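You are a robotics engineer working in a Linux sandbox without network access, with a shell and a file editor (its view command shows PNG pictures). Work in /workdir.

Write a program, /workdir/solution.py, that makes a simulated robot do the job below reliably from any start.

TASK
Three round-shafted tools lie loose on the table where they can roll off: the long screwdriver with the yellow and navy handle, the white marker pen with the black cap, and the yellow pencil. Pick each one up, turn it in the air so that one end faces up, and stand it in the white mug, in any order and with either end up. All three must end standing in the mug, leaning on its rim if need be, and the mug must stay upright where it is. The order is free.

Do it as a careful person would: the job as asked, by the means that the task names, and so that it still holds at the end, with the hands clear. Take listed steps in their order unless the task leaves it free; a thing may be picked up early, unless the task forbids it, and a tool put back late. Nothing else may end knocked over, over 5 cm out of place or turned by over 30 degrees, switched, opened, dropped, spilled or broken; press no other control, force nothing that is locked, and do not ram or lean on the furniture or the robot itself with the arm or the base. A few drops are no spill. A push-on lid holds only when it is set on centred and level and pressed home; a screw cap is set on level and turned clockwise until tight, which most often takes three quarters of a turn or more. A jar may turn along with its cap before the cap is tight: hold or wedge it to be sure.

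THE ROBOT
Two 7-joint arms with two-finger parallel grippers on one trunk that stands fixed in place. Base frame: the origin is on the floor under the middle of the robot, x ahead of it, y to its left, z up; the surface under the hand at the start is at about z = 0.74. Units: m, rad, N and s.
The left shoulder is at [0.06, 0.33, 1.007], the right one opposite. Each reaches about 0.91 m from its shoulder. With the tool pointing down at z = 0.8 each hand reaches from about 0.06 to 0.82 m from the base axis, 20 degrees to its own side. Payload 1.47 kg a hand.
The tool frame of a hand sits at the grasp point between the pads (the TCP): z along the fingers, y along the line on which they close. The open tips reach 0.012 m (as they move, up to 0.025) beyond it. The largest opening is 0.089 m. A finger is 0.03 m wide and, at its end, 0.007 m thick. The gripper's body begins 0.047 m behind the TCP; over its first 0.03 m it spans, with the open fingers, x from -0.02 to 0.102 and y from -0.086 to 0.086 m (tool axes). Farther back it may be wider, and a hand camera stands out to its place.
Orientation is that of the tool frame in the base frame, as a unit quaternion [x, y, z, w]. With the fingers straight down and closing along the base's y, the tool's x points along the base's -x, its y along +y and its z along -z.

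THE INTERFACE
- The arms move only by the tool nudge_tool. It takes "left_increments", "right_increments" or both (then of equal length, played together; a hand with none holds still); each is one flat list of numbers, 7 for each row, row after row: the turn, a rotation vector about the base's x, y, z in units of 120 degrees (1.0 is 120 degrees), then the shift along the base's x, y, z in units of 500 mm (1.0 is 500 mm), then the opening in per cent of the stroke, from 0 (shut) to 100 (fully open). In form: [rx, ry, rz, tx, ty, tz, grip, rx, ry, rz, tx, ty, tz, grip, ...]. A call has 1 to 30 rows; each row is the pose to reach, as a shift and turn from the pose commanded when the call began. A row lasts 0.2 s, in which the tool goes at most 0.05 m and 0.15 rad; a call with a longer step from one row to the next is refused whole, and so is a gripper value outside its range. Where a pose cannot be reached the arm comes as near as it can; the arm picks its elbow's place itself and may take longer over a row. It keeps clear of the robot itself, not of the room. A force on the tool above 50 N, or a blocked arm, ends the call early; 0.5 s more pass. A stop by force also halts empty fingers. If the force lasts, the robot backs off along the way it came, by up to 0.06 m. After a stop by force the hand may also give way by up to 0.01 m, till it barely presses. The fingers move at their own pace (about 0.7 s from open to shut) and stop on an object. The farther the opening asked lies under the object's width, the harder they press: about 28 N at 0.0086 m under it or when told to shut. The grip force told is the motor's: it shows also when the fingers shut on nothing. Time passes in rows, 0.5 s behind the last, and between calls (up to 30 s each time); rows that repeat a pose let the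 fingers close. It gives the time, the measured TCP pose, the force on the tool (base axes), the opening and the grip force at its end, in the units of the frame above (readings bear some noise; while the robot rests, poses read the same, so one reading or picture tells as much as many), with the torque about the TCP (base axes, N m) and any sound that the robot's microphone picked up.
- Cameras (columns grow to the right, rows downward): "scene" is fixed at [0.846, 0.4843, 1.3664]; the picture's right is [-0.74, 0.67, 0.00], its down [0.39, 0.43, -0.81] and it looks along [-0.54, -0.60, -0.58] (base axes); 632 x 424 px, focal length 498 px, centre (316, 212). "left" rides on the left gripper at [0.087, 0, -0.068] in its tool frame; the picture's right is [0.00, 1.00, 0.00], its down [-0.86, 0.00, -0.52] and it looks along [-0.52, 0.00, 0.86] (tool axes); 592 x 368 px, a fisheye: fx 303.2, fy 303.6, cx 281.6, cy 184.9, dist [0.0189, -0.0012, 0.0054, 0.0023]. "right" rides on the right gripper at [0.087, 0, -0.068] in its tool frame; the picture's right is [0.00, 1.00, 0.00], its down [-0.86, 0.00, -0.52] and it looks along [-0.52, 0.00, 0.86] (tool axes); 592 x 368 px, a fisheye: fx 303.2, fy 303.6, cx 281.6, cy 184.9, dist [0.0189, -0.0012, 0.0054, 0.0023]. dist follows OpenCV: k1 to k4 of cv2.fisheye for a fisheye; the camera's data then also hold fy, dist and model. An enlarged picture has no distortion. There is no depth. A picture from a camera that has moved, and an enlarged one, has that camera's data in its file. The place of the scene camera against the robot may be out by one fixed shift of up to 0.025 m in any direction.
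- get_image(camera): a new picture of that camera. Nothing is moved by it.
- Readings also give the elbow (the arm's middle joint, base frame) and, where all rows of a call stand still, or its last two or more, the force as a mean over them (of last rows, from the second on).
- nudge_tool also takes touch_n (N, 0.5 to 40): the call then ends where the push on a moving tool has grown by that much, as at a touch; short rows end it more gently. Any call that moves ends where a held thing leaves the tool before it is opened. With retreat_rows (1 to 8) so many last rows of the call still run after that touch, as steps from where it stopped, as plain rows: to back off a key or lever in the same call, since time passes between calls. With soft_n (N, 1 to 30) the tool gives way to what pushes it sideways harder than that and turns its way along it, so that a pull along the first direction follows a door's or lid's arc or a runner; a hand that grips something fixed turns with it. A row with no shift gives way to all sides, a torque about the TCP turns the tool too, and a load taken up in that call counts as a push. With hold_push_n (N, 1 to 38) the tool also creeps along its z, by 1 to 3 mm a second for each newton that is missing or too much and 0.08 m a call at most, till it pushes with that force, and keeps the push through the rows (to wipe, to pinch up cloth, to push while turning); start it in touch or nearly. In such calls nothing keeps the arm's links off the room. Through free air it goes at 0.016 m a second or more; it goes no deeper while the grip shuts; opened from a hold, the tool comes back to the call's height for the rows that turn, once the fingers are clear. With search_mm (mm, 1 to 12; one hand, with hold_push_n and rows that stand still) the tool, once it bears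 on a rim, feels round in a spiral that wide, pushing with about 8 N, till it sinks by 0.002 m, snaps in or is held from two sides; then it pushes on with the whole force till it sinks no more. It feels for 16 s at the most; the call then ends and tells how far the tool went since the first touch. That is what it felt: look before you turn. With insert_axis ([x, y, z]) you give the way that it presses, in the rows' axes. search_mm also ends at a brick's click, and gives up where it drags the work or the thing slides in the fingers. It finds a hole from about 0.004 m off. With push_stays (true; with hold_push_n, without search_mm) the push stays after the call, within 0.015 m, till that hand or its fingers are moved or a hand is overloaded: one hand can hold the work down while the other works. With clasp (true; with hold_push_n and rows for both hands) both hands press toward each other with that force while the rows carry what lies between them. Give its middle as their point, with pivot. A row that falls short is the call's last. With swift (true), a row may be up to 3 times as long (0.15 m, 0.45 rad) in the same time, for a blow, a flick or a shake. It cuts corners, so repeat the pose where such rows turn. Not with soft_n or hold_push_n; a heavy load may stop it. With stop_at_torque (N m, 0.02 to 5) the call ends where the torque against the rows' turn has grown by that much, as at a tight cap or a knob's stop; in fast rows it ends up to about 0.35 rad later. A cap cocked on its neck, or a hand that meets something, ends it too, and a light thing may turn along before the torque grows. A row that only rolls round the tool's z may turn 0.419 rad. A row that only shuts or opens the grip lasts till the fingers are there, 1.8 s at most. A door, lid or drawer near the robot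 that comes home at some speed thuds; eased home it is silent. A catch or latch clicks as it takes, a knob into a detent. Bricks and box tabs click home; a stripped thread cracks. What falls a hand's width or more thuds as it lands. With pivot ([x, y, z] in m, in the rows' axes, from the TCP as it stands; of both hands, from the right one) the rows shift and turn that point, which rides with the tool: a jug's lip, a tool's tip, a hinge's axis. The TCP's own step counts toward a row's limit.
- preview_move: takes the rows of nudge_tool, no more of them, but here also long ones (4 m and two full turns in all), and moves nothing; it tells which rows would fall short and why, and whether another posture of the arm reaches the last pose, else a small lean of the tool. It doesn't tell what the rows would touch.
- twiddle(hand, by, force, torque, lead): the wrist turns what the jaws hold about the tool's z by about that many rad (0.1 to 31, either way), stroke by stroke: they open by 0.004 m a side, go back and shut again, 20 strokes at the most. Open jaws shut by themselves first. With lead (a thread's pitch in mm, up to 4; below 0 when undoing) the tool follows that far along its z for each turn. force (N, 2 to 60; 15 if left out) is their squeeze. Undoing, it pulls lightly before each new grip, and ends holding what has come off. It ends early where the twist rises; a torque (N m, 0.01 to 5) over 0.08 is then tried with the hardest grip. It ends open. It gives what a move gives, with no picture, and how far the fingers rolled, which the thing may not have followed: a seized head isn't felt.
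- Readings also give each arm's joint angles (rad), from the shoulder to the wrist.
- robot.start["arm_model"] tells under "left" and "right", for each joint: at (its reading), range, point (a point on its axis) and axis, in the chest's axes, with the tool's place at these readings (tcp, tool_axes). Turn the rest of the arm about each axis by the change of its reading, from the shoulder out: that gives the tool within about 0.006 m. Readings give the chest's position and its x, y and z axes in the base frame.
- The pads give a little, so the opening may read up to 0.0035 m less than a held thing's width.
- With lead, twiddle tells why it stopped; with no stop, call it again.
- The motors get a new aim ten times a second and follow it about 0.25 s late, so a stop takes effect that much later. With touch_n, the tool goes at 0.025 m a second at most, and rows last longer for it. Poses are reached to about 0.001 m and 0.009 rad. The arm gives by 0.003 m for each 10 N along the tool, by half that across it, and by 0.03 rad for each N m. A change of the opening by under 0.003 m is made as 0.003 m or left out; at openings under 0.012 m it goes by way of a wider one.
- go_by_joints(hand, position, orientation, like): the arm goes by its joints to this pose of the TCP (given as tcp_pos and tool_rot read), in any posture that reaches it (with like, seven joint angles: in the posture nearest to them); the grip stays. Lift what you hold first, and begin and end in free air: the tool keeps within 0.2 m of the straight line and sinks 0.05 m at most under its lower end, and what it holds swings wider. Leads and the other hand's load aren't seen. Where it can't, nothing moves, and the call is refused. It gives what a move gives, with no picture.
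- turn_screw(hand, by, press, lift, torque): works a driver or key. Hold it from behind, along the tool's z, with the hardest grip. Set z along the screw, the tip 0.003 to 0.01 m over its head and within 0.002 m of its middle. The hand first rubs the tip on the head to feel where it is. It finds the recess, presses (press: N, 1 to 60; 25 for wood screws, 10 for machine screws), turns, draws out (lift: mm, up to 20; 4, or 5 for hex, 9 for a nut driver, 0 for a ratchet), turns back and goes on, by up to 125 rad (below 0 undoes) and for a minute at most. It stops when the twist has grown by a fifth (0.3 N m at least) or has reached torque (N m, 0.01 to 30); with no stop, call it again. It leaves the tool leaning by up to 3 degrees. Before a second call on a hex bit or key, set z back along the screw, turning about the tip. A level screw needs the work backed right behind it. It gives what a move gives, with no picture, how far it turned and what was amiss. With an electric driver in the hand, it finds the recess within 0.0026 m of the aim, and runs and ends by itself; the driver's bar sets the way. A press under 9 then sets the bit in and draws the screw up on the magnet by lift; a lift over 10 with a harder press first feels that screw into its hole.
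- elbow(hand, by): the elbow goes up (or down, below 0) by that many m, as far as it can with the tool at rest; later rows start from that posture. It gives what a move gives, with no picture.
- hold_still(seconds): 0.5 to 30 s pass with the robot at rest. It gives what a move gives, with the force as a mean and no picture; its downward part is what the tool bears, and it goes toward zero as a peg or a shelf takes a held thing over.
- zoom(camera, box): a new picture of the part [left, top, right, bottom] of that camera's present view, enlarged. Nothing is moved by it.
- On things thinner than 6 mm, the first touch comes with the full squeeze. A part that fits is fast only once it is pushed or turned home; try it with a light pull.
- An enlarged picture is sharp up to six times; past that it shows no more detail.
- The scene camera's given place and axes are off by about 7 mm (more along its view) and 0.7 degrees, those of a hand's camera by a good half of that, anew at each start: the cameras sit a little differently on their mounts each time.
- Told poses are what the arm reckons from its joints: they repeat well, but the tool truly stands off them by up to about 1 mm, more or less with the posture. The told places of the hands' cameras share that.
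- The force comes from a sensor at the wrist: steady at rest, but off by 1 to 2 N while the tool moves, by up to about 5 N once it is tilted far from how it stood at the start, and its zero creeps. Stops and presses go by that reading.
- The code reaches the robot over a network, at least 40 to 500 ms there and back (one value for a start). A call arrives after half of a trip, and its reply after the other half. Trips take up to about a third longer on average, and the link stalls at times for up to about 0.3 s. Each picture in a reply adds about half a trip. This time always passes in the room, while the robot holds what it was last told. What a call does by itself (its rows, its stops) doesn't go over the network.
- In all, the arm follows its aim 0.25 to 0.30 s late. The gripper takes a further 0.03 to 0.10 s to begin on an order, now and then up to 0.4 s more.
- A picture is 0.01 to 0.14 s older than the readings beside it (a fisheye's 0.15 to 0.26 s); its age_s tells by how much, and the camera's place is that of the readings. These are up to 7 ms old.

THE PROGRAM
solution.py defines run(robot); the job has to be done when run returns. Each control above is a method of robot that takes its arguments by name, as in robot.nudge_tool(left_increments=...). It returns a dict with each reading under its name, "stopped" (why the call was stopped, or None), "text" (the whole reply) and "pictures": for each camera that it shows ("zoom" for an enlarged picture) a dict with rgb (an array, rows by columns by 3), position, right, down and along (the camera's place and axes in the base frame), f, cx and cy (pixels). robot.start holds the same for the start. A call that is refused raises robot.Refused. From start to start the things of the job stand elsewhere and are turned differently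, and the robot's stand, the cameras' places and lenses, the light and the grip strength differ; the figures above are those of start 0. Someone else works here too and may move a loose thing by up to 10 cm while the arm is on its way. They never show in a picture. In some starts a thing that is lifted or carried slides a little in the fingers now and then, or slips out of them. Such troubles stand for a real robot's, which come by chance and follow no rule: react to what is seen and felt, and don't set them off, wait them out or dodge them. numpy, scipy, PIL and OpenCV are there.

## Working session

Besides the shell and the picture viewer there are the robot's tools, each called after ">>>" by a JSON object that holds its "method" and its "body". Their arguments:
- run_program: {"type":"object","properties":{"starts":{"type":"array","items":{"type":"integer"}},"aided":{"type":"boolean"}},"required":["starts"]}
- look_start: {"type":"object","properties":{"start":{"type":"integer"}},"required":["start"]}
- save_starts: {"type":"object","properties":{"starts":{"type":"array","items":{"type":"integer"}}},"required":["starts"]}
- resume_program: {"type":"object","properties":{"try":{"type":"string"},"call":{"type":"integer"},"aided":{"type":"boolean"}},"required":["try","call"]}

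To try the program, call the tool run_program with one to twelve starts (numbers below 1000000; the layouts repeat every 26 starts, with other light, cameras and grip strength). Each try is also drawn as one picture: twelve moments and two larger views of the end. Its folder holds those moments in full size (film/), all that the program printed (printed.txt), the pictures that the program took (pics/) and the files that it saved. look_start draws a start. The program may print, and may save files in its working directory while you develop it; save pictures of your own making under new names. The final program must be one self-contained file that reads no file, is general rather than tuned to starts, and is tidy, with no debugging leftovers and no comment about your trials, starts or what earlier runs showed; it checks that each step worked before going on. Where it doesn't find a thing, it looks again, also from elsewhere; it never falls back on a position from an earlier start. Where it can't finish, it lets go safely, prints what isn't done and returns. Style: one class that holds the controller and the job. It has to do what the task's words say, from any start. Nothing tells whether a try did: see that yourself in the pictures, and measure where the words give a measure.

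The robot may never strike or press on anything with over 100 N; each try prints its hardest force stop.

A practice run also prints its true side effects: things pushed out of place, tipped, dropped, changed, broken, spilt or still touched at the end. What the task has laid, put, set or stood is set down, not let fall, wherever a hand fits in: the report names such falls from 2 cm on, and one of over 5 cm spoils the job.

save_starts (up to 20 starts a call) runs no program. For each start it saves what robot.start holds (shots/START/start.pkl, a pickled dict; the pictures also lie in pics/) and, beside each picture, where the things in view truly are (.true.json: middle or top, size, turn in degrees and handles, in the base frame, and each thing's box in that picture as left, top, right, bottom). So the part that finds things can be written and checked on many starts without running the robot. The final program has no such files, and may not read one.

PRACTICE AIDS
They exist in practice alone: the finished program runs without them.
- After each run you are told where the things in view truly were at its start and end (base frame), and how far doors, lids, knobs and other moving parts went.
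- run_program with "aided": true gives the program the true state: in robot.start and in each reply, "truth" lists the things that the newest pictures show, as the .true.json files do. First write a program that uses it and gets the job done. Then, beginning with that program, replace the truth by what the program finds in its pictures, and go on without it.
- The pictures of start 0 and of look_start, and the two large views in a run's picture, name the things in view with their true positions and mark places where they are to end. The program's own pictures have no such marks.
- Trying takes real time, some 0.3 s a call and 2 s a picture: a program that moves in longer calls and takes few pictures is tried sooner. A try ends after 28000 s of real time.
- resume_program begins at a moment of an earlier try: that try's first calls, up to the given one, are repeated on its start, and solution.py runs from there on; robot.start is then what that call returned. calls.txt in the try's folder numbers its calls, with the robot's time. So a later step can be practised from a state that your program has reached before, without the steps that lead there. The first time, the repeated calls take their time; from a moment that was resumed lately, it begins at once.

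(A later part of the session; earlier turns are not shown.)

View /workdir/runs/019_start4/film.png

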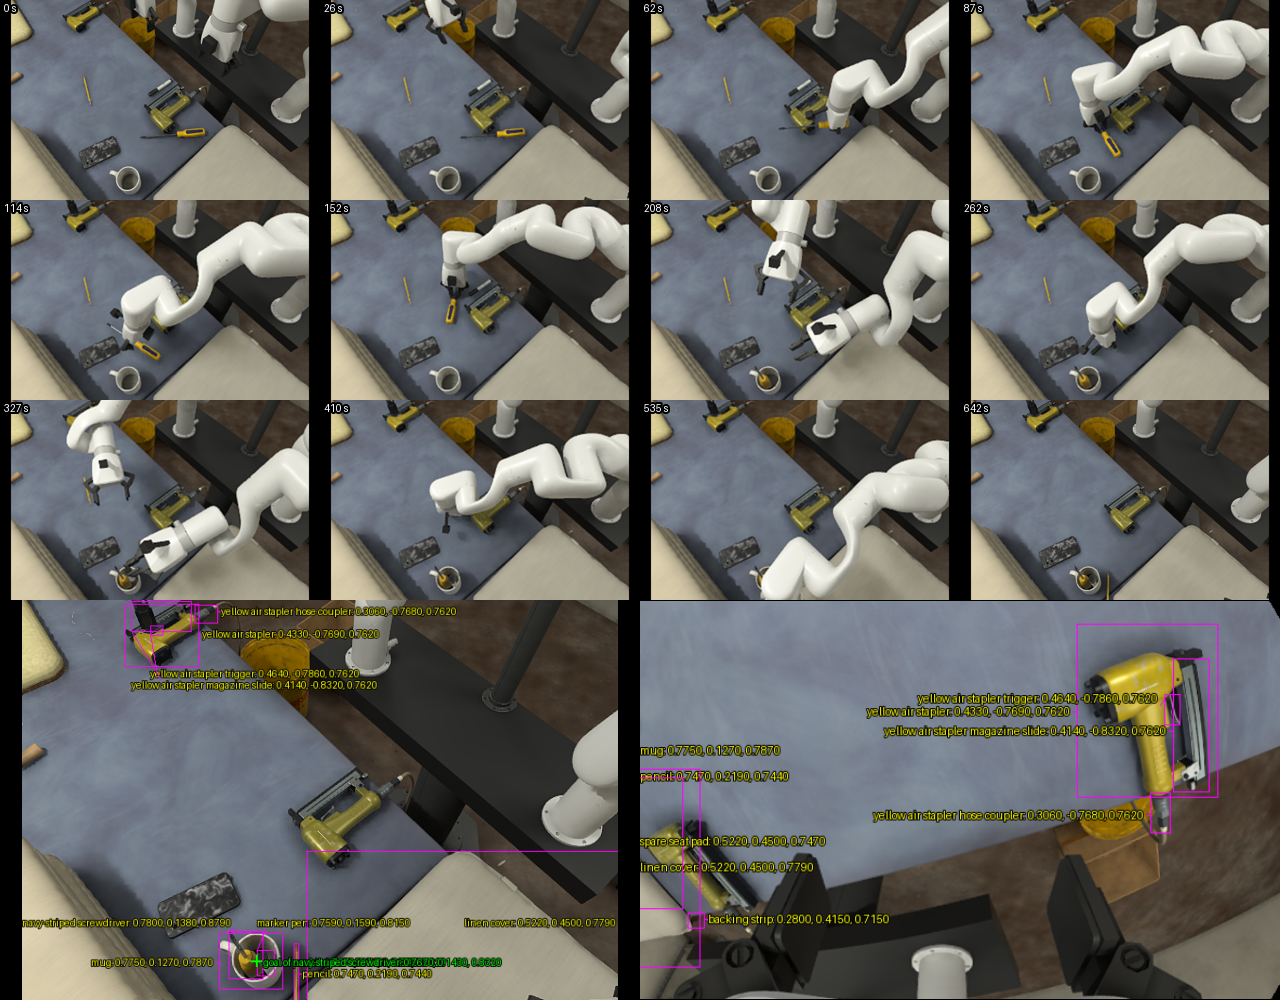

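```bash
cd /workdir; grep -B2 -H "held thing left" runs/0{0,10,11,12,13,14,16,18}*/log.txt | grep -v "^--" | sed -e 's/runs.//' -e 's/.log.txt//' -e 's/q=\[[^]]*\]//' -e 's/F=\[[^]]*\]//' | cut -c1-150 | awk 'NR%3!=1'
```

```text
008_start0-  #65 nudge l n=2 t=146.1 p=[0.4279, -0.1178, 0.767]  w=0.0167    
008_start0:  #66 nudge l n=10 t=147.8 p=[0.4282, -0.1174, 0.8323]  w=0.0   stopped in row 7 (left hand): the held thing left the tool; the commanded p
009_start1-  #85 nudge l n=3 t=228.9 p=[0.463, -0.2245, 0.7658]  w=0.0078    
009_start1:  #86 nudge l n=10 t=231.2 p=[0.4632, -0.2245, 0.847]  w=0.0   stopped in row 9 (left hand): the held thing left the tool; the commanded po
009_start18-  #100 nudge l n=3 t=264.3 p=[0.5937, -0.0876, 0.765]  w=0.0075    
009_start18:  #101 nudge l n=10 t=266.2 p=[0.5936, -0.0878, 0.8239]  w=0.0   stopped in row 7 (left hand): the held thing left the tool; the commanded
010_start10-  #102 nudge l n=3 t=260.6 p=[0.5804, -0.0819, 0.766]  w=0.0076    
010_start10:  #103 nudge l n=10 t=262.1 p=[0.5798, -0.082, 0.8147]  w=0.0   stopped in row 5 (left hand): the held thing left the tool; the commanded 
013_start13-  #102 nudge l n=3 t=278.6 p=[0.4656, -0.21, 0.7658]  w=0.0076    
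013_start13:  #103 nudge l n=10 t=281.1 p=[0.4648, -0.2097, 0.8433]  w=0.0   stopped in row 8 (left hand): the held thing left the tool; the commanded
014_start49-  #60 nudge l n=3 t=165.7 p=[0.5132, -0.1152, 0.7686]  w=0.0205    
014_start49:  #61 nudge l n=10 t=167.9 p=[0.5126, -0.1156, 0.8419]  w=0.0   stopped in row 8 (left hand): the held thing left the tool; the commanded 
016_start75-  #102 nudge l n=3 t=250.9 p=[0.5137, -0.1156, 0.7688]  w=0.02    
016_start75:  #103 nudge l n=10 t=252.8 p=[0.5142, -0.1153, 0.8143]  w=0.0   stopped in row 5 (left hand): the held thing left the tool; the commanded
018_start1-  #115 nudge l n=3 t=296.4 p=[0.4662, -0.2217, 0.7676]  w=0.0078    
018_start1:  #116 nudge l n=10 t=297.9 p=[0.4661, -0.2215, 0.8136]  w=0.0   stopped in row 5 (left hand): the held thing left the tool; the commanded grep: runs/011*/log.txt: No such file or directory
grep: runs/012*/log.txt: No such file or directory
```

```bash
cd /workdir && ls && ls dev && cat build.sh && wc -l src/*.py core.py && cat src/a_head.py
```

```text
build.sh
core.py
dev
pics
runs
shots
solution.py
src
start0
__pycache__
cat.py
clr.py
ed.py
ev.sh
gr.py
ins.py
k1.py
kin.py
lg.sh
lib.py
m1.png
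m2.png
m3.png
mont.py
mv.py
o.png
o2.png
p1.py
p2.py
pe.py
pics.py
rp.py
scen.py
scenA.py
sheet.py
sm.py
t1.py
t2.py
t3.py
t4.py
t5.py
wr.py
#!/bin/bash
cd /workdir; cat src/a_head.py src/b_move.py src/c_see.py src/d_job.py > core.py
if [ "$1" = final ]; then cp core.py solution.py; else cat core.py src/z_dev.py > solution.py; fi
python3 -c "import ast;ast.parse(open('solution.py').read())" && wc -l core.py
   288 src/a_head.py
   280 src/b_move.py
   254 src/c_see.py
   439 src/d_job.py
    74 src/z_dev.py
  1261 core.py
  2596 total
"""Stands a screwdriver, a marker pen and a pencil in a mug.

Both hand cameras survey the bench and are calibrated on its cloth. The arm nearer the mug picks
each tool up by its upper part, turns it upright and sets it on the mug's floor, while the other
hand's camera measures the tool in the fingers, the mug and what stands in it. A tool that can't
be taken like that where it lies is first laid on a free spot. Units are m, rad and N.
"""
from collections import namedtuple
from functools import partial
from itertools import combinations, product
from types import SimpleNamespace

import cv2
import numpy as np
from scipy.optimize import least_squares
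from scipy.spatial.transform import Rotation

UP = np.array([0.0, 0.0, 1.0])
SIDE = {"left": 1, "right": -1}
OTHER = {"left": "right", "right": "left"}

# Colour maps that are made of every picture.
YELLOW, HANDLE, WHITE, DARK, PINK, STEEL, LIGHT, WARMTH = range(8)

# A tool is a row of cylinders, measured from its foot: the end that goes into the mug.
Part = namedtuple("Part", "start end radius colour")
# balance: centre of mass; grip, lean: station and hand pitch for standing it up;
# seat: its place at the mug's wall, as an angle from the side opposite the hand;
# proof: the likeness from which it counts as seen in the mug.
Tool = namedtuple("Tool", "name parts balance grip lean seat proof")
# Where a tool is: its foot and the unit vector along it.
Place = namedtuple("Place", "foot axis")
# How a tool sits in the fingers: the station that crosses the hand's z axis, the angle from the
# hand's x axis back towards the wrist, and how far beyond the TCP that crossing lies.
Hold = namedtuple("Hold", "station angle depth")

# The screwdriver goes in first, as it needs the most room, and handle down, lest it tip the mug.
TOOLS = (
    Tool("screwdriver", (Part(0.002, 0.01, 0.0125, HANDLE), Part(0.01, 0.082, 0.015, HANDLE),
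                         Part(0.082, 0.111, 0.0115, HANDLE), Part(0.111, 0.128, 0.003, None),
                         Part(0.128, 0.264, 0.003, STEEL)), 0.078, 0.140, 0.28, 0.0, 0.25),
    Tool("marker pen", (Part(0, 0.008, 0.0075, DARK), Part(0.008, 0.0875, 0.009, WHITE),
                        Part(0.0875, 0.134, 0.0085, DARK)), 0.070, 0.116, 0.35, 2.3, 0.22),
    Tool("pencil", (Part(0, 0.014, 0.0025, None), Part(0.014, 0.149, 0.0038, YELLOW),
                    Part(0.149, 0.162, 0.0038, None), Part(0.162, 0.172, 0.0035, PINK)),
         0.088, 0.148, 0.22, -2.1, 0.35),
)
MUG_HEIGHT, MUG_FLOOR, MUG_OUTER, MUG_INNER = 0.095, 0.007, 0.039, 0.035

# The hand: full opening, and how far its finger tips reach beyond the TCP at some openings.
STROKE = 0.089
TIP_REACH = ((0.0, 0.008, 0.022, 0.040, 0.062, 0.089), (0.0243, 0.025, 0.025, 0.0243, 0.0205, 0.012))
# Its camera's place, and balls that wrap it, as rows of (centre, radius), in tool axes.
CAMERA = np.array([0.087, 0.0, -0.068])
HAND_BALLS = np.array([[0, 0, -0.01, 0.05], [0, 0.03, -0.06, 0.055], [0, -0.03, -0.06, 0.055],
                       [0, 0, -0.13, 0.065], [0, 0, -0.21, 0.055], [*CAMERA, 0.025]])
# The arm: place of the wrist joint behind the TCP and off its axis, and its reach from the shoulder.
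WRIST_BACK, WRIST_ASIDE, ARM_REACH = 0.247, 0.076, 0.64
LINK_RADIUS = 0.06
# The wrist's housing: stations along its joint's axis, towards the arm's own side, and its radius.
HOUSING, HOUSING_RADIUS = np.array([-0.01, 0.02, 0.05, 0.075]), 0.04
EASY_JOINTS = [-0.35, 0.15, 0.0, 1.66, 0.0, 1.35, 0.0]

# The part of the bench that is mapped, the maps' cell sizes and the heights that they tell apart.
BENCH_LOW, BENCH_HIGH = np.array([0.2, -0.75]), np.array([1.05, 0.6])
FINE, COARSE = 0.0016, 0.004
LEVELS = (0.0, 0.012, 0.024, 0.036, 0.05, 0.065, 0.09, 0.13, 0.18, 0.25)
# Flat things on the bench are taken to be no higher than this.
CLUTTER = 0.065
# Tools are carried clear of this height, so that they also pass over a mug that has been moved.
CARRY = 0.08

# The left hand's poses for the first scan, as (x, y, tilt about x, tilt about y, yaw).
SURVEY = ((0.45, 0.22, -0.67, 0.0, -1.57), (0.68, 0.2, 0.0, -0.54, -0.2), (0.5, 0.2, 0.0, 0.0, -0.2))
# How high the hand waits over a grasp, and a tool's foot over the mug's floor.
HOVER, ENTRY = 0.09, 0.11
# How far round the mug the camera goes for a first, a second and a third look.
SWINGS = (0.0, 0.3, -0.2)
# The most steps that are spent on one tool.
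MAX_STEPS = 10


def unit(vector):
    return vector / (np.linalg.norm(vector, axis=-1, keepdims=True) + 1e-12)


def ramp(value, low, high):
    return np.clip((value - low) / (high - low), 0, 1)


def wrap(angle):
    return (angle + np.pi) % (2 * np.pi) - np.pi


def bearing(vector):
    return np.arctan2(vector[..., 1], vector[..., 0])


def direction(yaw, pitch=0.0):
    yaw, pitch = np.broadcast_arrays(yaw, pitch)
    return np.stack([np.cos(yaw) * np.cos(pitch), np.sin(yaw) * np.cos(pitch), np.sin(pitch)], -1)


def along(place, stations):
    """The points at these stations of one place or of a batch of places."""
    return place.foot[..., None, :] + np.asarray(stations)[:, None] * place.axis[..., None, :]


def length_of(tool):
    return tool.parts[-1].end


def middle_of(tool, place):
    return place.foot + place.axis * length_of(tool) / 2


def radius_at(tool, stations, margin=0.0):
    """The tool's largest radius within the margin of each station."""
    stations = np.asarray(stations)
    return np.max([part.radius * ((stations >= part.start - margin) & (stations <= part.end + margin))
                   for part in tool.parts], axis=0)


def beads(tool, spacing=0.008):
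    """Stations and radii of a chain of balls that stands for the tool."""
    stations = np.linspace(0, length_of(tool), int(length_of(tool) / spacing) + 1)
    return stations, radius_at(tool, stations, spacing / 2)


def hand_boxes(opening):
    """Lower and upper corners, in tool axes, of the boxes that make up a hand; fingers first."""
    tip, half = np.interp(opening, *TIP_REACH), opening / 2
    boxes = []
    for thickness, start, end in ((0.008, 0.0, 0.025), (0.015, 0.025, 0.048), (0.036, 0.048, 0.1)):
        for low, high in ((half, half + thickness), (-half - thickness, -half)):
            boxes.append(((-0.015, low, tip - end), (0.015, high, tip - start)))
    boxes.append(((-0.02, -half, -0.08), (0.02, half, -0.047)))
    boxes.append(((0.02, -0.025, -0.11), (0.102, 0.025, -0.047)))
    boxes.append(((-0.068, -0.02, -0.116), (-0.04, 0.02, -0.07)))
    boxes.append(((-0.04, -0.062, -0.17), (0.04, 0.062, -0.075)))
    boxes.append(((-0.05, -0.05, -0.29), (0.05, 0.05, -0.17)))
    return np.array(boxes)


def box_points(boxes):
    """The corners and the middles of the edges and faces of these boxes."""
    shares = np.array(list(product((0, 0.5, 1), repeat=3)))
    return boxes[:, :1] + shares * (boxes[:, 1:] - boxes[:, :1])


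def bench_grid(cell, height):
    xs, ys = (np.arange(low, high, cell) for low, high in zip(BENCH_LOW, BENCH_HIGH))
    return np.stack(np.broadcast_arrays(xs[:, None], ys, height), -1).astype(np.float32)


def read_map(chart, points):
    """A coarse bench map's values under these points; beyond its border, the border's."""
    cells = np.clip(np.rint((points[..., :2] - BENCH_LOW) / COARSE), 0, np.array(chart.shape) - 1)
    return chart[cells[..., 0].astype(int), cells[..., 1].astype(int)]


def project(view, points):
    """Pixels of base-frame points in a fisheye view."""
    x, y, z = np.moveaxis((points - view.position).astype(np.float32) @ view.axes.astype(np.float32), -1, 0)
    off_axis = np.sqrt(x * x + y * y) + 1e-9
    angle = np.arctan2(off_axis, z)
    k1, k2, k3, k4 = view.dist
    square = angle * angle
    scale = angle * (1 + square * (k1 + square * (k2 + square * (k3 + square * k4)))) / off_axis
    return np.stack([view.cx + view.fx * x * scale, view.cy + view.fy * y * scale], -1).astype(np.float32)


def sample(view, image, points, outside=np.nan):
    """An image's values at a two-dimensional array of base-frame points."""
    pixels = project(view, points)
    values = cv2.remap(image, pixels, None, cv2.INTER_LINEAR, borderMode=cv2.BORDER_REPLICATE)
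    values[((pixels < 0) | (pixels > np.array(image.shape[1::-1]) - 1)).any(-1)] = outside
    return values


def probes_of(tool):
    """Pairs of points that straddle the outlines of a tool's coloured parts.

    Columns: station and offset of the inner point, the same of the outer point, offset towards
    the camera, which way a free end faces, colour and weight.
    """
    rows = []
    for index, part in enumerate(tool.parts):
        if part.colour is None:
            continue
        size = np.clip(part.end - part.start, 0.02, 0.09)
        stations = np.linspace(part.start, part.end, 2 * int(size / 0.012) + 3)[1::2]
        steps = ((0.0013, 0.0017), (min(0.004, 0.8 * part.radius), 0.005))
        for station, sign, (inward, outward) in product(stations, (1, -1), steps):
            rows.append((station, sign * (part.radius - inward), station, sign * (part.radius + outward),
                         0, 0, part.colour, size / len(stations) / 4))
        for end, sign in ((part.start, -1), (part.end, 1)):
            beside = tool.parts[index + sign] if 0 <= index + sign < len(tool.parts) else Part(0, 0, 0, None)
            if beside.colour != part.colour and beside.radius < 2 * part.radius:
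                facing = sign * (beside.radius < part.radius / 2)
                for step, turn in product((0.0018, 0.005), (-0.55, 0.55)):
                    offset, towards = part.radius * np.sin(turn), part.radius * np.cos(turn)
                    rows.append((end - sign * step, offset, end + sign * step, offset, towards,
                                 facing, part.colour, 0.0025 + 0.5 * part.radius))
    rows = np.array(rows)
    rows[:, 7] /= rows[:, 7].sum()
    return rows


def shortfall(have, want, scale):
    """A cost that grows with the square of what is missing."""
    return (np.maximum(want - have, 0) / scale) ** 2


def gap_between(points, sizes, balls):
    """The least distance of each row of points, as balls of these sizes, from rows of (centre, radius)."""
    squares = (points ** 2).sum(-1)[..., None] - 2 * points @ balls[:, :3].T + (balls[:, :3] ** 2).sum(-1)
    return ((np.sqrt(abs(squares)) - balls[:, 3]).min(-1) - sizes).min(-1)


def turn_of(poses):
    """The hand's axes for poses of the form (x, y, z, tilt about x, tilt about y, yaw).

    The hand points down at that yaw and is then tilted. Straight lines between such poses
    never wind the wrist past its stops.
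    """
    poses = np.asarray(poses)
    ahead = direction(poses[..., 5])
    level = np.stack(np.broadcast_arrays(ahead, np.cross(ahead, UP), -UP), -1)
    return Rotation.from_rotvec(poses[..., 3:] * [1, 1, 0]).as_matrix() @ level


def carried(poses, hold):
    """The place of a tool that sits like this in a hand at these poses."""
    turn = turn_of(poses)
    station, angle, depth = (np.asarray(value)[..., None] for value in hold)
    axis = np.cos(angle) * turn[..., 0] - np.sin(angle) * turn[..., 2]
    return Place(poses[..., :3] + depth * turn[..., 2] - station * axis, axis)


def raised(poses, height):
    return poses + np.multiply.outer(height, [0, 0, 1, 0, 0, 0])


def shifted(poses, offset):
    return poses + np.concatenate([offset, np.zeros_like(offset)], -1)


def arm_of(start, hand):
    """An arm's model in the base frame."""
    model = {key: np.array(value) for key, value in start["arm_model"][hand].items()
             if key in ("at", "range", "point", "axis", "tcp", "tool_axes")}
    chest, axes = np.array(start["chest position"]), np.array(start["chest axes"])
    return SimpleNamespace(at=model["at"], low=model["range"][:, 0], high=model["range"][:, 1],
                           points=chest + model["point"] @ axes, axes=unit(model["axis"] @ axes),
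                           tcp=chest + model["tcp"] @ axes, turn=(model["tool_axes"] @ axes).T)


def forward_kinematics(arm, joints):
    """The TCP, the hand's axes, and the joints' points and axes, for rows of joint angles."""
    steps = Rotation.from_rotvec(((joints - arm.at)[..., None] * arm.axes).reshape(-1, 3)).as_matrix()
    turn, shift = np.tile(np.eye(3), (len(joints), 1, 1)), np.zeros((len(joints), 3))
    points, axes = [], []
    for point, axis, step in zip(arm.points, arm.axes, steps.reshape(-1, 7, 3, 3).swapaxes(0, 1)):
        points.append(turn @ point + shift)
        axes.append(turn @ axis)
        turn = turn @ step
        shift = points[-1] - turn @ point
    return turn @ arm.tcp + shift, turn @ arm.turn, np.stack(points, 1), np.stack(axes, 1)


def rehearse(arm, joints, paths):
    """Follows paths of poses with the least motion of the joints, as the arm itself does.

    Returns, for each path and pose, the joint angles, the joints' points and the miss.
    """
    joints, track = np.tile(joints, (len(paths), 1)), []
    for poses in paths.swapaxes(0, 1):
        wanted = turn_of(poses)
        for _ in range(3):
            tcp, turn, points, axes = forward_kinematics(arm, joints)
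            twist = Rotation.from_matrix(wanted @ turn.swapaxes(1, 2)).as_rotvec()
            error = np.hstack([poses[:, :3] - tcp, 0.3 * twist])
            effects = np.dstack([np.cross(axes, tcp[:, None] - points), 0.3 * axes])
            shares = np.linalg.solve(effects.swapaxes(1, 2) @ effects + 1e-4 * np.eye(6), error[..., None])
            joints = np.clip(joints + np.clip((effects @ shares)[..., 0], -0.3, 0.3), arm.low, arm.high)
        track.append((joints, points, np.linalg.norm(error, axis=-1)))
    return (np.stack(column, 1) for column in zip(*track))
```

```bash
cd /workdir && cat src/b_move.py
```

```text
class ToolStander:
    """The controller and the job. A step that fails raises RuntimeError and is tried anew."""

    def __init__(self, robot):
        self.robot = robot
        self.reading = robot.start
        self.random = np.random.default_rng(0)
        self.arms = {hand: arm_of(robot.start, hand) for hand in SIDE}
        self.shoulder = {hand: arm.points[1] for hand, arm in self.arms.items()}
        self.grip = dict.fromkeys(SIDE, STROKE)
        self.held = dict.fromkeys(SIDE)
        self.tint = {}
        self.mount = dict.fromkeys(SIDE, np.zeros((2, 3)))
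        self.probes = {tool.name: probes_of(tool) for tool in TOOLS}
        self.table = 0.74
        self.heights = np.full(bench_grid(COARSE, 0).shape[:2], LEVELS[-1])
        self.mug = None
        self.lying = {}
        self.last_seen = {}
        self.standing = {}
        self.snags = []
        self.steps = dict.fromkeys(TOOLS, 0)
        self.shifts = dict.fromkeys(TOOLS, 0)

    # ---- The arms ----

    def call(self, control, **arguments):
        try:
            reply = getattr(self.robot, control)(**arguments)
        except self.robot.Refused as refusal:
            raise RuntimeError(f"{control} was refused ({refusal})") from refusal
        self.reading = {**self.reading, **reply}
        return reply

    def attempt(self, step, *arguments):
        """Runs a step and tells whether it worked."""
        try:
            step(*arguments)
        except RuntimeError as trouble:
            print(f"A step failed: {trouble}.")
            return False
        return True

    def measured(self, hand):
        return (np.array(self.reading[hand + "_tcp_pos"]),
                Rotation.from_quat(self.reading[hand + "_tool_rot"]).as_matrix())

    def opening(self, hand):
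        return self.reading[hand + "_gripper_width"]

    def joints(self, hand):
        return np.array(self.reading[hand + "_joint angles"])

    def outward(self, hand, points):
        """The bearing of these points from a hand's shoulder."""
        return bearing(points[..., :3] - self.shoulder[hand])

    def pose_of(self, hand, tcp, turn, twist=0.0):
        """Poses for turn_of, with the yaw counted within half a turn of outward plus the twist."""
        swing = np.cross(-UP, turn[..., 2])
        tilt = unit(swing) * np.arctan2(np.linalg.norm(swing, axis=-1), -turn[..., 2, 2])[..., None]
        middle = self.outward(hand, tcp) + twist
        yaw = middle + wrap(bearing(Rotation.from_rotvec(-tilt).apply(turn[..., 0].copy())) - middle)
        return np.concatenate([tcp, tilt[..., :2], yaw[..., None]], -1)

    def pose(self, hand):
        twist = 0.3 * SIDE[hand] * self.joints(hand)[6]
        return self.pose_of(hand, *self.measured(hand), twist)

    def pose_holding(self, hand, place, hold, approach):
        """The poses in which a hand that comes along the approach has this hold on a tool there."""
        station, angle, depth = (np.asarray(value)[..., None] for value in hold)
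        side = unit(np.cross(approach, place.axis))
        forward = np.cross(place.axis, side)
        x = np.cos(angle) * place.axis + np.sin(angle) * forward
        z = np.cos(angle) * forward - np.sin(angle) * place.axis
        tcp = place.foot + station * place.axis - depth * z
        return self.pose_of(hand, tcp, np.stack(np.broadcast_arrays(x, side, z), -1))

    def follow(self, hand, path, **options):
        """Plays these poses as rows; tells whether the hand got to the last one."""
        for start in range(0, len(path), 30):
            poses = np.array(path[start:start + 30])
            tcp, turn = self.measured(hand)
            rows = np.column_stack([Rotation.from_matrix(turn_of(poses) @ turn.T).as_rotvec() / np.radians(120),
                                    (poses[:, :3] - tcp) / 0.5,
                                    np.full(len(poses), min(100, 100 * self.grip[hand] / STROKE))])
            reply = self.call("nudge_tool", **{hand + "_increments": rows.ravel().tolist()}, **options)
            self.check_hold(hand)
            tcp, turn = self.measured(hand)
            askew = Rotation.from_matrix(turn_of(poses[-1]) @ turn.T).magnitude()
            if reply["stopped"] or np.linalg.norm(poses[-1, :3] - tcp) > 0.006 or askew > 0.04:
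                return False
        return True

    def line(self, start, goal, step):
        """Rows from one pose to another, at most this far apart."""
        span = max(np.linalg.norm(goal[:3] - start[:3]), np.linalg.norm(goal[3:] - start[3:]) / 3)
        return list(np.linspace(start, goal, int(span / step) + 2)[1:])

    def move(self, hand, goal, step=0.015):
        if not self.follow(hand, self.line(self.pose(hand), goal, step) + [goal]):
            raise RuntimeError(f"the {hand} hand did not get where it was sent")

    def feel(self, hand, goal, step):
        """Creeps towards a pose until something is touched; returns how far short of it that was."""
        self.follow(hand, self.line(self.pose(hand), goal, step), touch_n=3.0)
        return np.linalg.norm(self.pose(hand)[:3] - goal[:3])

    def set_grip(self, hand, opening, rise=0.0):
        self.grip[hand] = opening
        if opening > 0:
            self.held[hand] = None
        self.follow(hand, [raised(self.pose(hand), rise)] * 3)

    def check_hold(self, hand):
        """Raises if the tool that the hand carried has left its fingers."""
        if self.held[hand] and self.opening(hand) < 0.003:
            (tool, hold), self.held[hand] = self.held[hand], None
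            self.last_seen[tool] = along(carried(self.pose(hand), hold), [tool.balance])[0]
            raise RuntimeError(f"the {tool.name} slipped out of the fingers")

    # ---- Room to move ----

    def wrist(self, hand, poses):
        """Where the wrist joint is, about, in these poses."""
        pointing = turn_of(poses)[..., 2]
        behind = poses[..., :3] - WRIST_BACK * pointing
        across = np.cross(UP, behind - self.shoulder[hand])
        return behind - WRIST_ASIDE * unit(np.cross(pointing, across))

    def strain(self, hand, poses):
        """A cost that is 0 for poses well within the arm's reach and over 1 for those beyond it."""
        arm = self.wrist(hand, poses) - self.shoulder[hand]
        return (shortfall(ARM_REACH, np.linalg.norm(arm, axis=-1) + 0.006, 0.006)
                + shortfall(np.hypot(arm[..., 0], arm[..., 1]), 0.22, 0.04)
                + shortfall(2.45, abs(poses[..., 5] - self.outward(hand, poses)), 0.2))

    def from_mug(self, points):
        """How far these points are from the mug's axis."""
        if self.mug is None:
            return np.full(points.shape[:-1], np.inf)
        return np.linalg.norm(points[..., :2] - self.mug[:2], axis=-1)

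    def mug_balls(self):
        """Rows of (centre, radius) for balls that outline the mug's top and the tools that stand in it."""
        if self.mug is None:
            return np.empty((0, 4))
        ring = direction(np.linspace(0, 2 * np.pi, 24, endpoint=False)) * (MUG_OUTER - 0.003)
        balls = [np.column_stack([self.mug + ring + (MUG_HEIGHT - 0.003) * UP, np.full(len(ring), 0.003)])]
        for tool, place in self.standing.items():
            stations, sizes = beads(tool)
            balls.append(np.column_stack([along(place, stations), sizes])[stations > 0.07])
        return np.vstack(balls)

    def arm_balls(self, hand):
        """The same for a hand as it stands now, with its forearm and what it holds."""
        tcp, turn = self.measured(hand)
        elbow, wrist = forward_kinematics(self.arms[hand], self.joints(hand)[None])[2][0, [3, 5]]
        balls = [np.column_stack([tcp + HAND_BALLS[:, :3] @ turn.T, HAND_BALLS[:, 3]]),
                 np.column_stack([np.linspace(elbow, wrist, 5), np.full(5, LINK_RADIUS)])]
        if self.held[hand]:
            tool, hold = self.held[hand]
            stations, sizes = beads(tool, 0.03)
            balls.append(np.column_stack([along(carried(self.pose(hand), hold), stations), sizes]))
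        return np.vstack(balls)

    def hand_gap(self, hand, poses, opening, balls):
        """The least distance of hand and wrist from these balls."""
        local = ((balls[:, :3] - poses[:, None, :3]) @ turn_of(poses)).astype(np.float32)
        x, y, z = local[..., 0].copy(), abs(local[..., 1]), local[..., 2].copy()
        squares = np.inf
        for low, high in hand_boxes(opening).astype(np.float32):
            if high[1] > 0:
                squares = np.minimum(squares, sum((v - v.clip(a, b)) ** 2 for v, a, b in zip((x, y, z), low, high)))
        return np.minimum((np.sqrt(squares) - balls[:, 3]).min(-1),
                          gap_between(self.wrist(hand, poses)[:, None], LINK_RADIUS, balls))

    def height_over(self, points, chart):
        """The least height of each row of points over the mug and the things in a height map."""
        heights = np.where(self.from_mug(points) < MUG_OUTER, MUG_HEIGHT, read_map(chart, points))
        return (points[..., 2] - self.table - heights).min(-1)

    def headroom(self, hand, poses, opening, chart):
        """The least height of hand and wrist over the things in a height map."""
        outline = box_points(hand_boxes(opening)).reshape(-1, 3)
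        points = poses[:, None, :3] + outline @ turn_of(poses).transpose(0, 2, 1)
        return self.height_over(np.hstack([points, self.wrist(hand, poses)[:, None] - 0.045 * UP]), chart)

    def wrist_headroom(self, hand, joints):
        """The height of the wrist's housing over the things on the bench, for paths of joint angles."""
        _, _, points, axes = forward_kinematics(self.arms[hand], joints.reshape(-1, 7))
        housing = points[:, 5:6] + SIDE[hand] * HOUSING[:, None] * axes[:, 5:6]
        chart = cv2.dilate(np.minimum(self.heights, CLUTTER), np.ones((int(2 * HOUSING_RADIUS / COARSE),) * 2))
        return self.height_over(housing - HOUSING_RADIUS * UP, chart).reshape(len(joints), -1)

    def room(self, hand, poses):
        """The least distance of a hand, with what it carries, from anything in these poses."""
        balls = np.vstack([self.mug_balls(), self.arm_balls(OTHER[hand])])
        rooms = [self.headroom(hand, poses, self.opening(hand), np.minimum(self.heights, CLUTTER)),
                 self.hand_gap(hand, poses, self.opening(hand), balls)]
        if self.held[hand]:
            tool, hold = self.held[hand]
            stations, sizes = beads(tool)
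            points = along(carried(poses, hold), stations)
            rooms += [gap_between(points, sizes, balls), (points[..., 2] - sizes).min(-1) - self.table - CARRY]
        return np.min(rooms, axis=0)

    def plan_path(self, hand, goal):
        """The poses of a way to the goal, bowed as little as keeps it clear and the arm's posture easy."""
        arm, start = self.arms[hand], self.pose(hand)
        share = np.linspace(0, 1, 41)
        straight = start + share[:, None] * (goal - start)
        bow = np.sin(np.pi / 2 * ramp(np.minimum(share, 1 - share), 0, 0.35))[:, None]
        first, last = np.minimum(self.room(hand, np.array([start, goal])) - 0.002, 0.025)
        middle = min(0.025, max(first, last) + 0.1 * np.linalg.norm(goal[:3] - start[:3]))
        wanted = np.interp(share, [0, 0.1, 0.3, 0.7, 0.9, 1], [first, first, middle, middle, last, last])
        balls = np.vstack([self.mug_balls(), self.arm_balls(OTHER[hand])])
        scale = np.array([0.12, 0.12, 0.15, 0.5, 0.5, 0.6])

        def merit(bulges):
            paths = straight + bow * bulges[:, None]
            joints, points, miss = rehearse(arm, self.joints(hand), paths)
            room = np.minimum(self.room(hand, paths.reshape(-1, 6)).reshape(len(paths), -1),
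                              self.wrist_headroom(hand, joints))
            forearm = np.linspace(points[:, ::2, 3], points[:, ::2, 5], 4, axis=1).reshape(len(paths), -1, 3)
            play = np.minimum(joints - arm.low, arm.high - joints).min(-1)
            return -(shortfall(room, wanted, 0.005).max(-1) + shortfall(0.003, miss[:, 1:].max(-1), 0.002)
                     + shortfall(gap_between(forearm, LINK_RADIUS, balls), 0.02, 0.01)
                     + shortfall(play[:, 10:].min(-1), 0.3, 0.15)
                     + shortfall(0.8, abs(joints[:, :, 4]).max(-1), 1.2) + shortfall(0.6, abs(joints[:, -1, 2]), 1.2)
                     + 0.4 * ((bulges / scale) ** 2).sum(-1))

        bulge = np.zeros(6)
        if merit(bulge[None])[0] < -0.5:
            seeds = np.vstack([self.scatter(bulge, scale, 50) + [0, 0, 0.08, 0, 0, 0],
                               raised(bulge, np.linspace(0, 0.24, 9))])
            bulge, _ = self.optimise(merit, seeds, scale / 4, rounds=4, brood=30)
        return straight + bow * bulge

    def fly(self, hand, goal):
        """Goes through free air to a pose, starting and ending gently; tells whether it got there."""
        path = self.plan_path(hand, goal)
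        strides = np.diff(path, axis=0)
        strides = np.maximum(np.linalg.norm(strides[:, :3], axis=1), np.linalg.norm(strides[:, 3:], axis=1) / 3)
        gone = np.r_[0, np.cumsum(strides + 1e-9)]
        count = int(1.6 * gone[-1] / (0.03 if self.held[hand] else 0.04)) + 2
        marks = gone[-1] * (1 - np.cos(np.linspace(0, np.pi, count)[1:])) / 2
        rows = list(np.column_stack([np.interp(marks, gone, column) for column in path.T]))
        arrived = self.follow(hand, rows + [goal])
        if self.reading["stopped"]:
            raise RuntimeError(f"the {hand} arm was stopped ({self.reading['stopped']})")
        return arrived

    def travel(self, hand, goal):
        """Flies to a pose, by way of the parking place if the arm's posture keeps it from getting there."""
        if not self.fly(hand, goal):
            self.park(hand)
            if not self.fly(hand, goal):
                raise RuntimeError(f"the {hand} hand did not get where it was sent")

    def park(self, hand):
        """Takes a hand to its own side, out of the other's way, and unwinds a twisted arm there."""
        yaw = 0.35 * SIDE[hand]
        goal = np.r_[(self.shoulder[hand] + 0.52 * direction(yaw))[:2], self.table + 0.3, 0, 0, yaw]
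        if not self.held[hand]:
            self.grip[hand] = STROKE
        for _ in range(3):
            if np.linalg.norm(self.pose(hand) - goal) > 0.05:
                self.fly(hand, goal)
        miss = self.pose(hand) - goal
        if np.linalg.norm(miss) < 0.05 and abs(self.joints(hand)[[2, 4]]).max() < 1.3:
            return
        if np.linalg.norm(miss[:3]) > 0.15:
            raise RuntimeError(f"the {hand} hand can't get out of the way")
        self.call("go_by_joints", hand=hand, position=goal[:3].tolist(), like=EASY_JOINTS,
                  orientation=Rotation.from_matrix(turn_of(goal)).as_quat().tolist())
        self.check_hold(hand)
```

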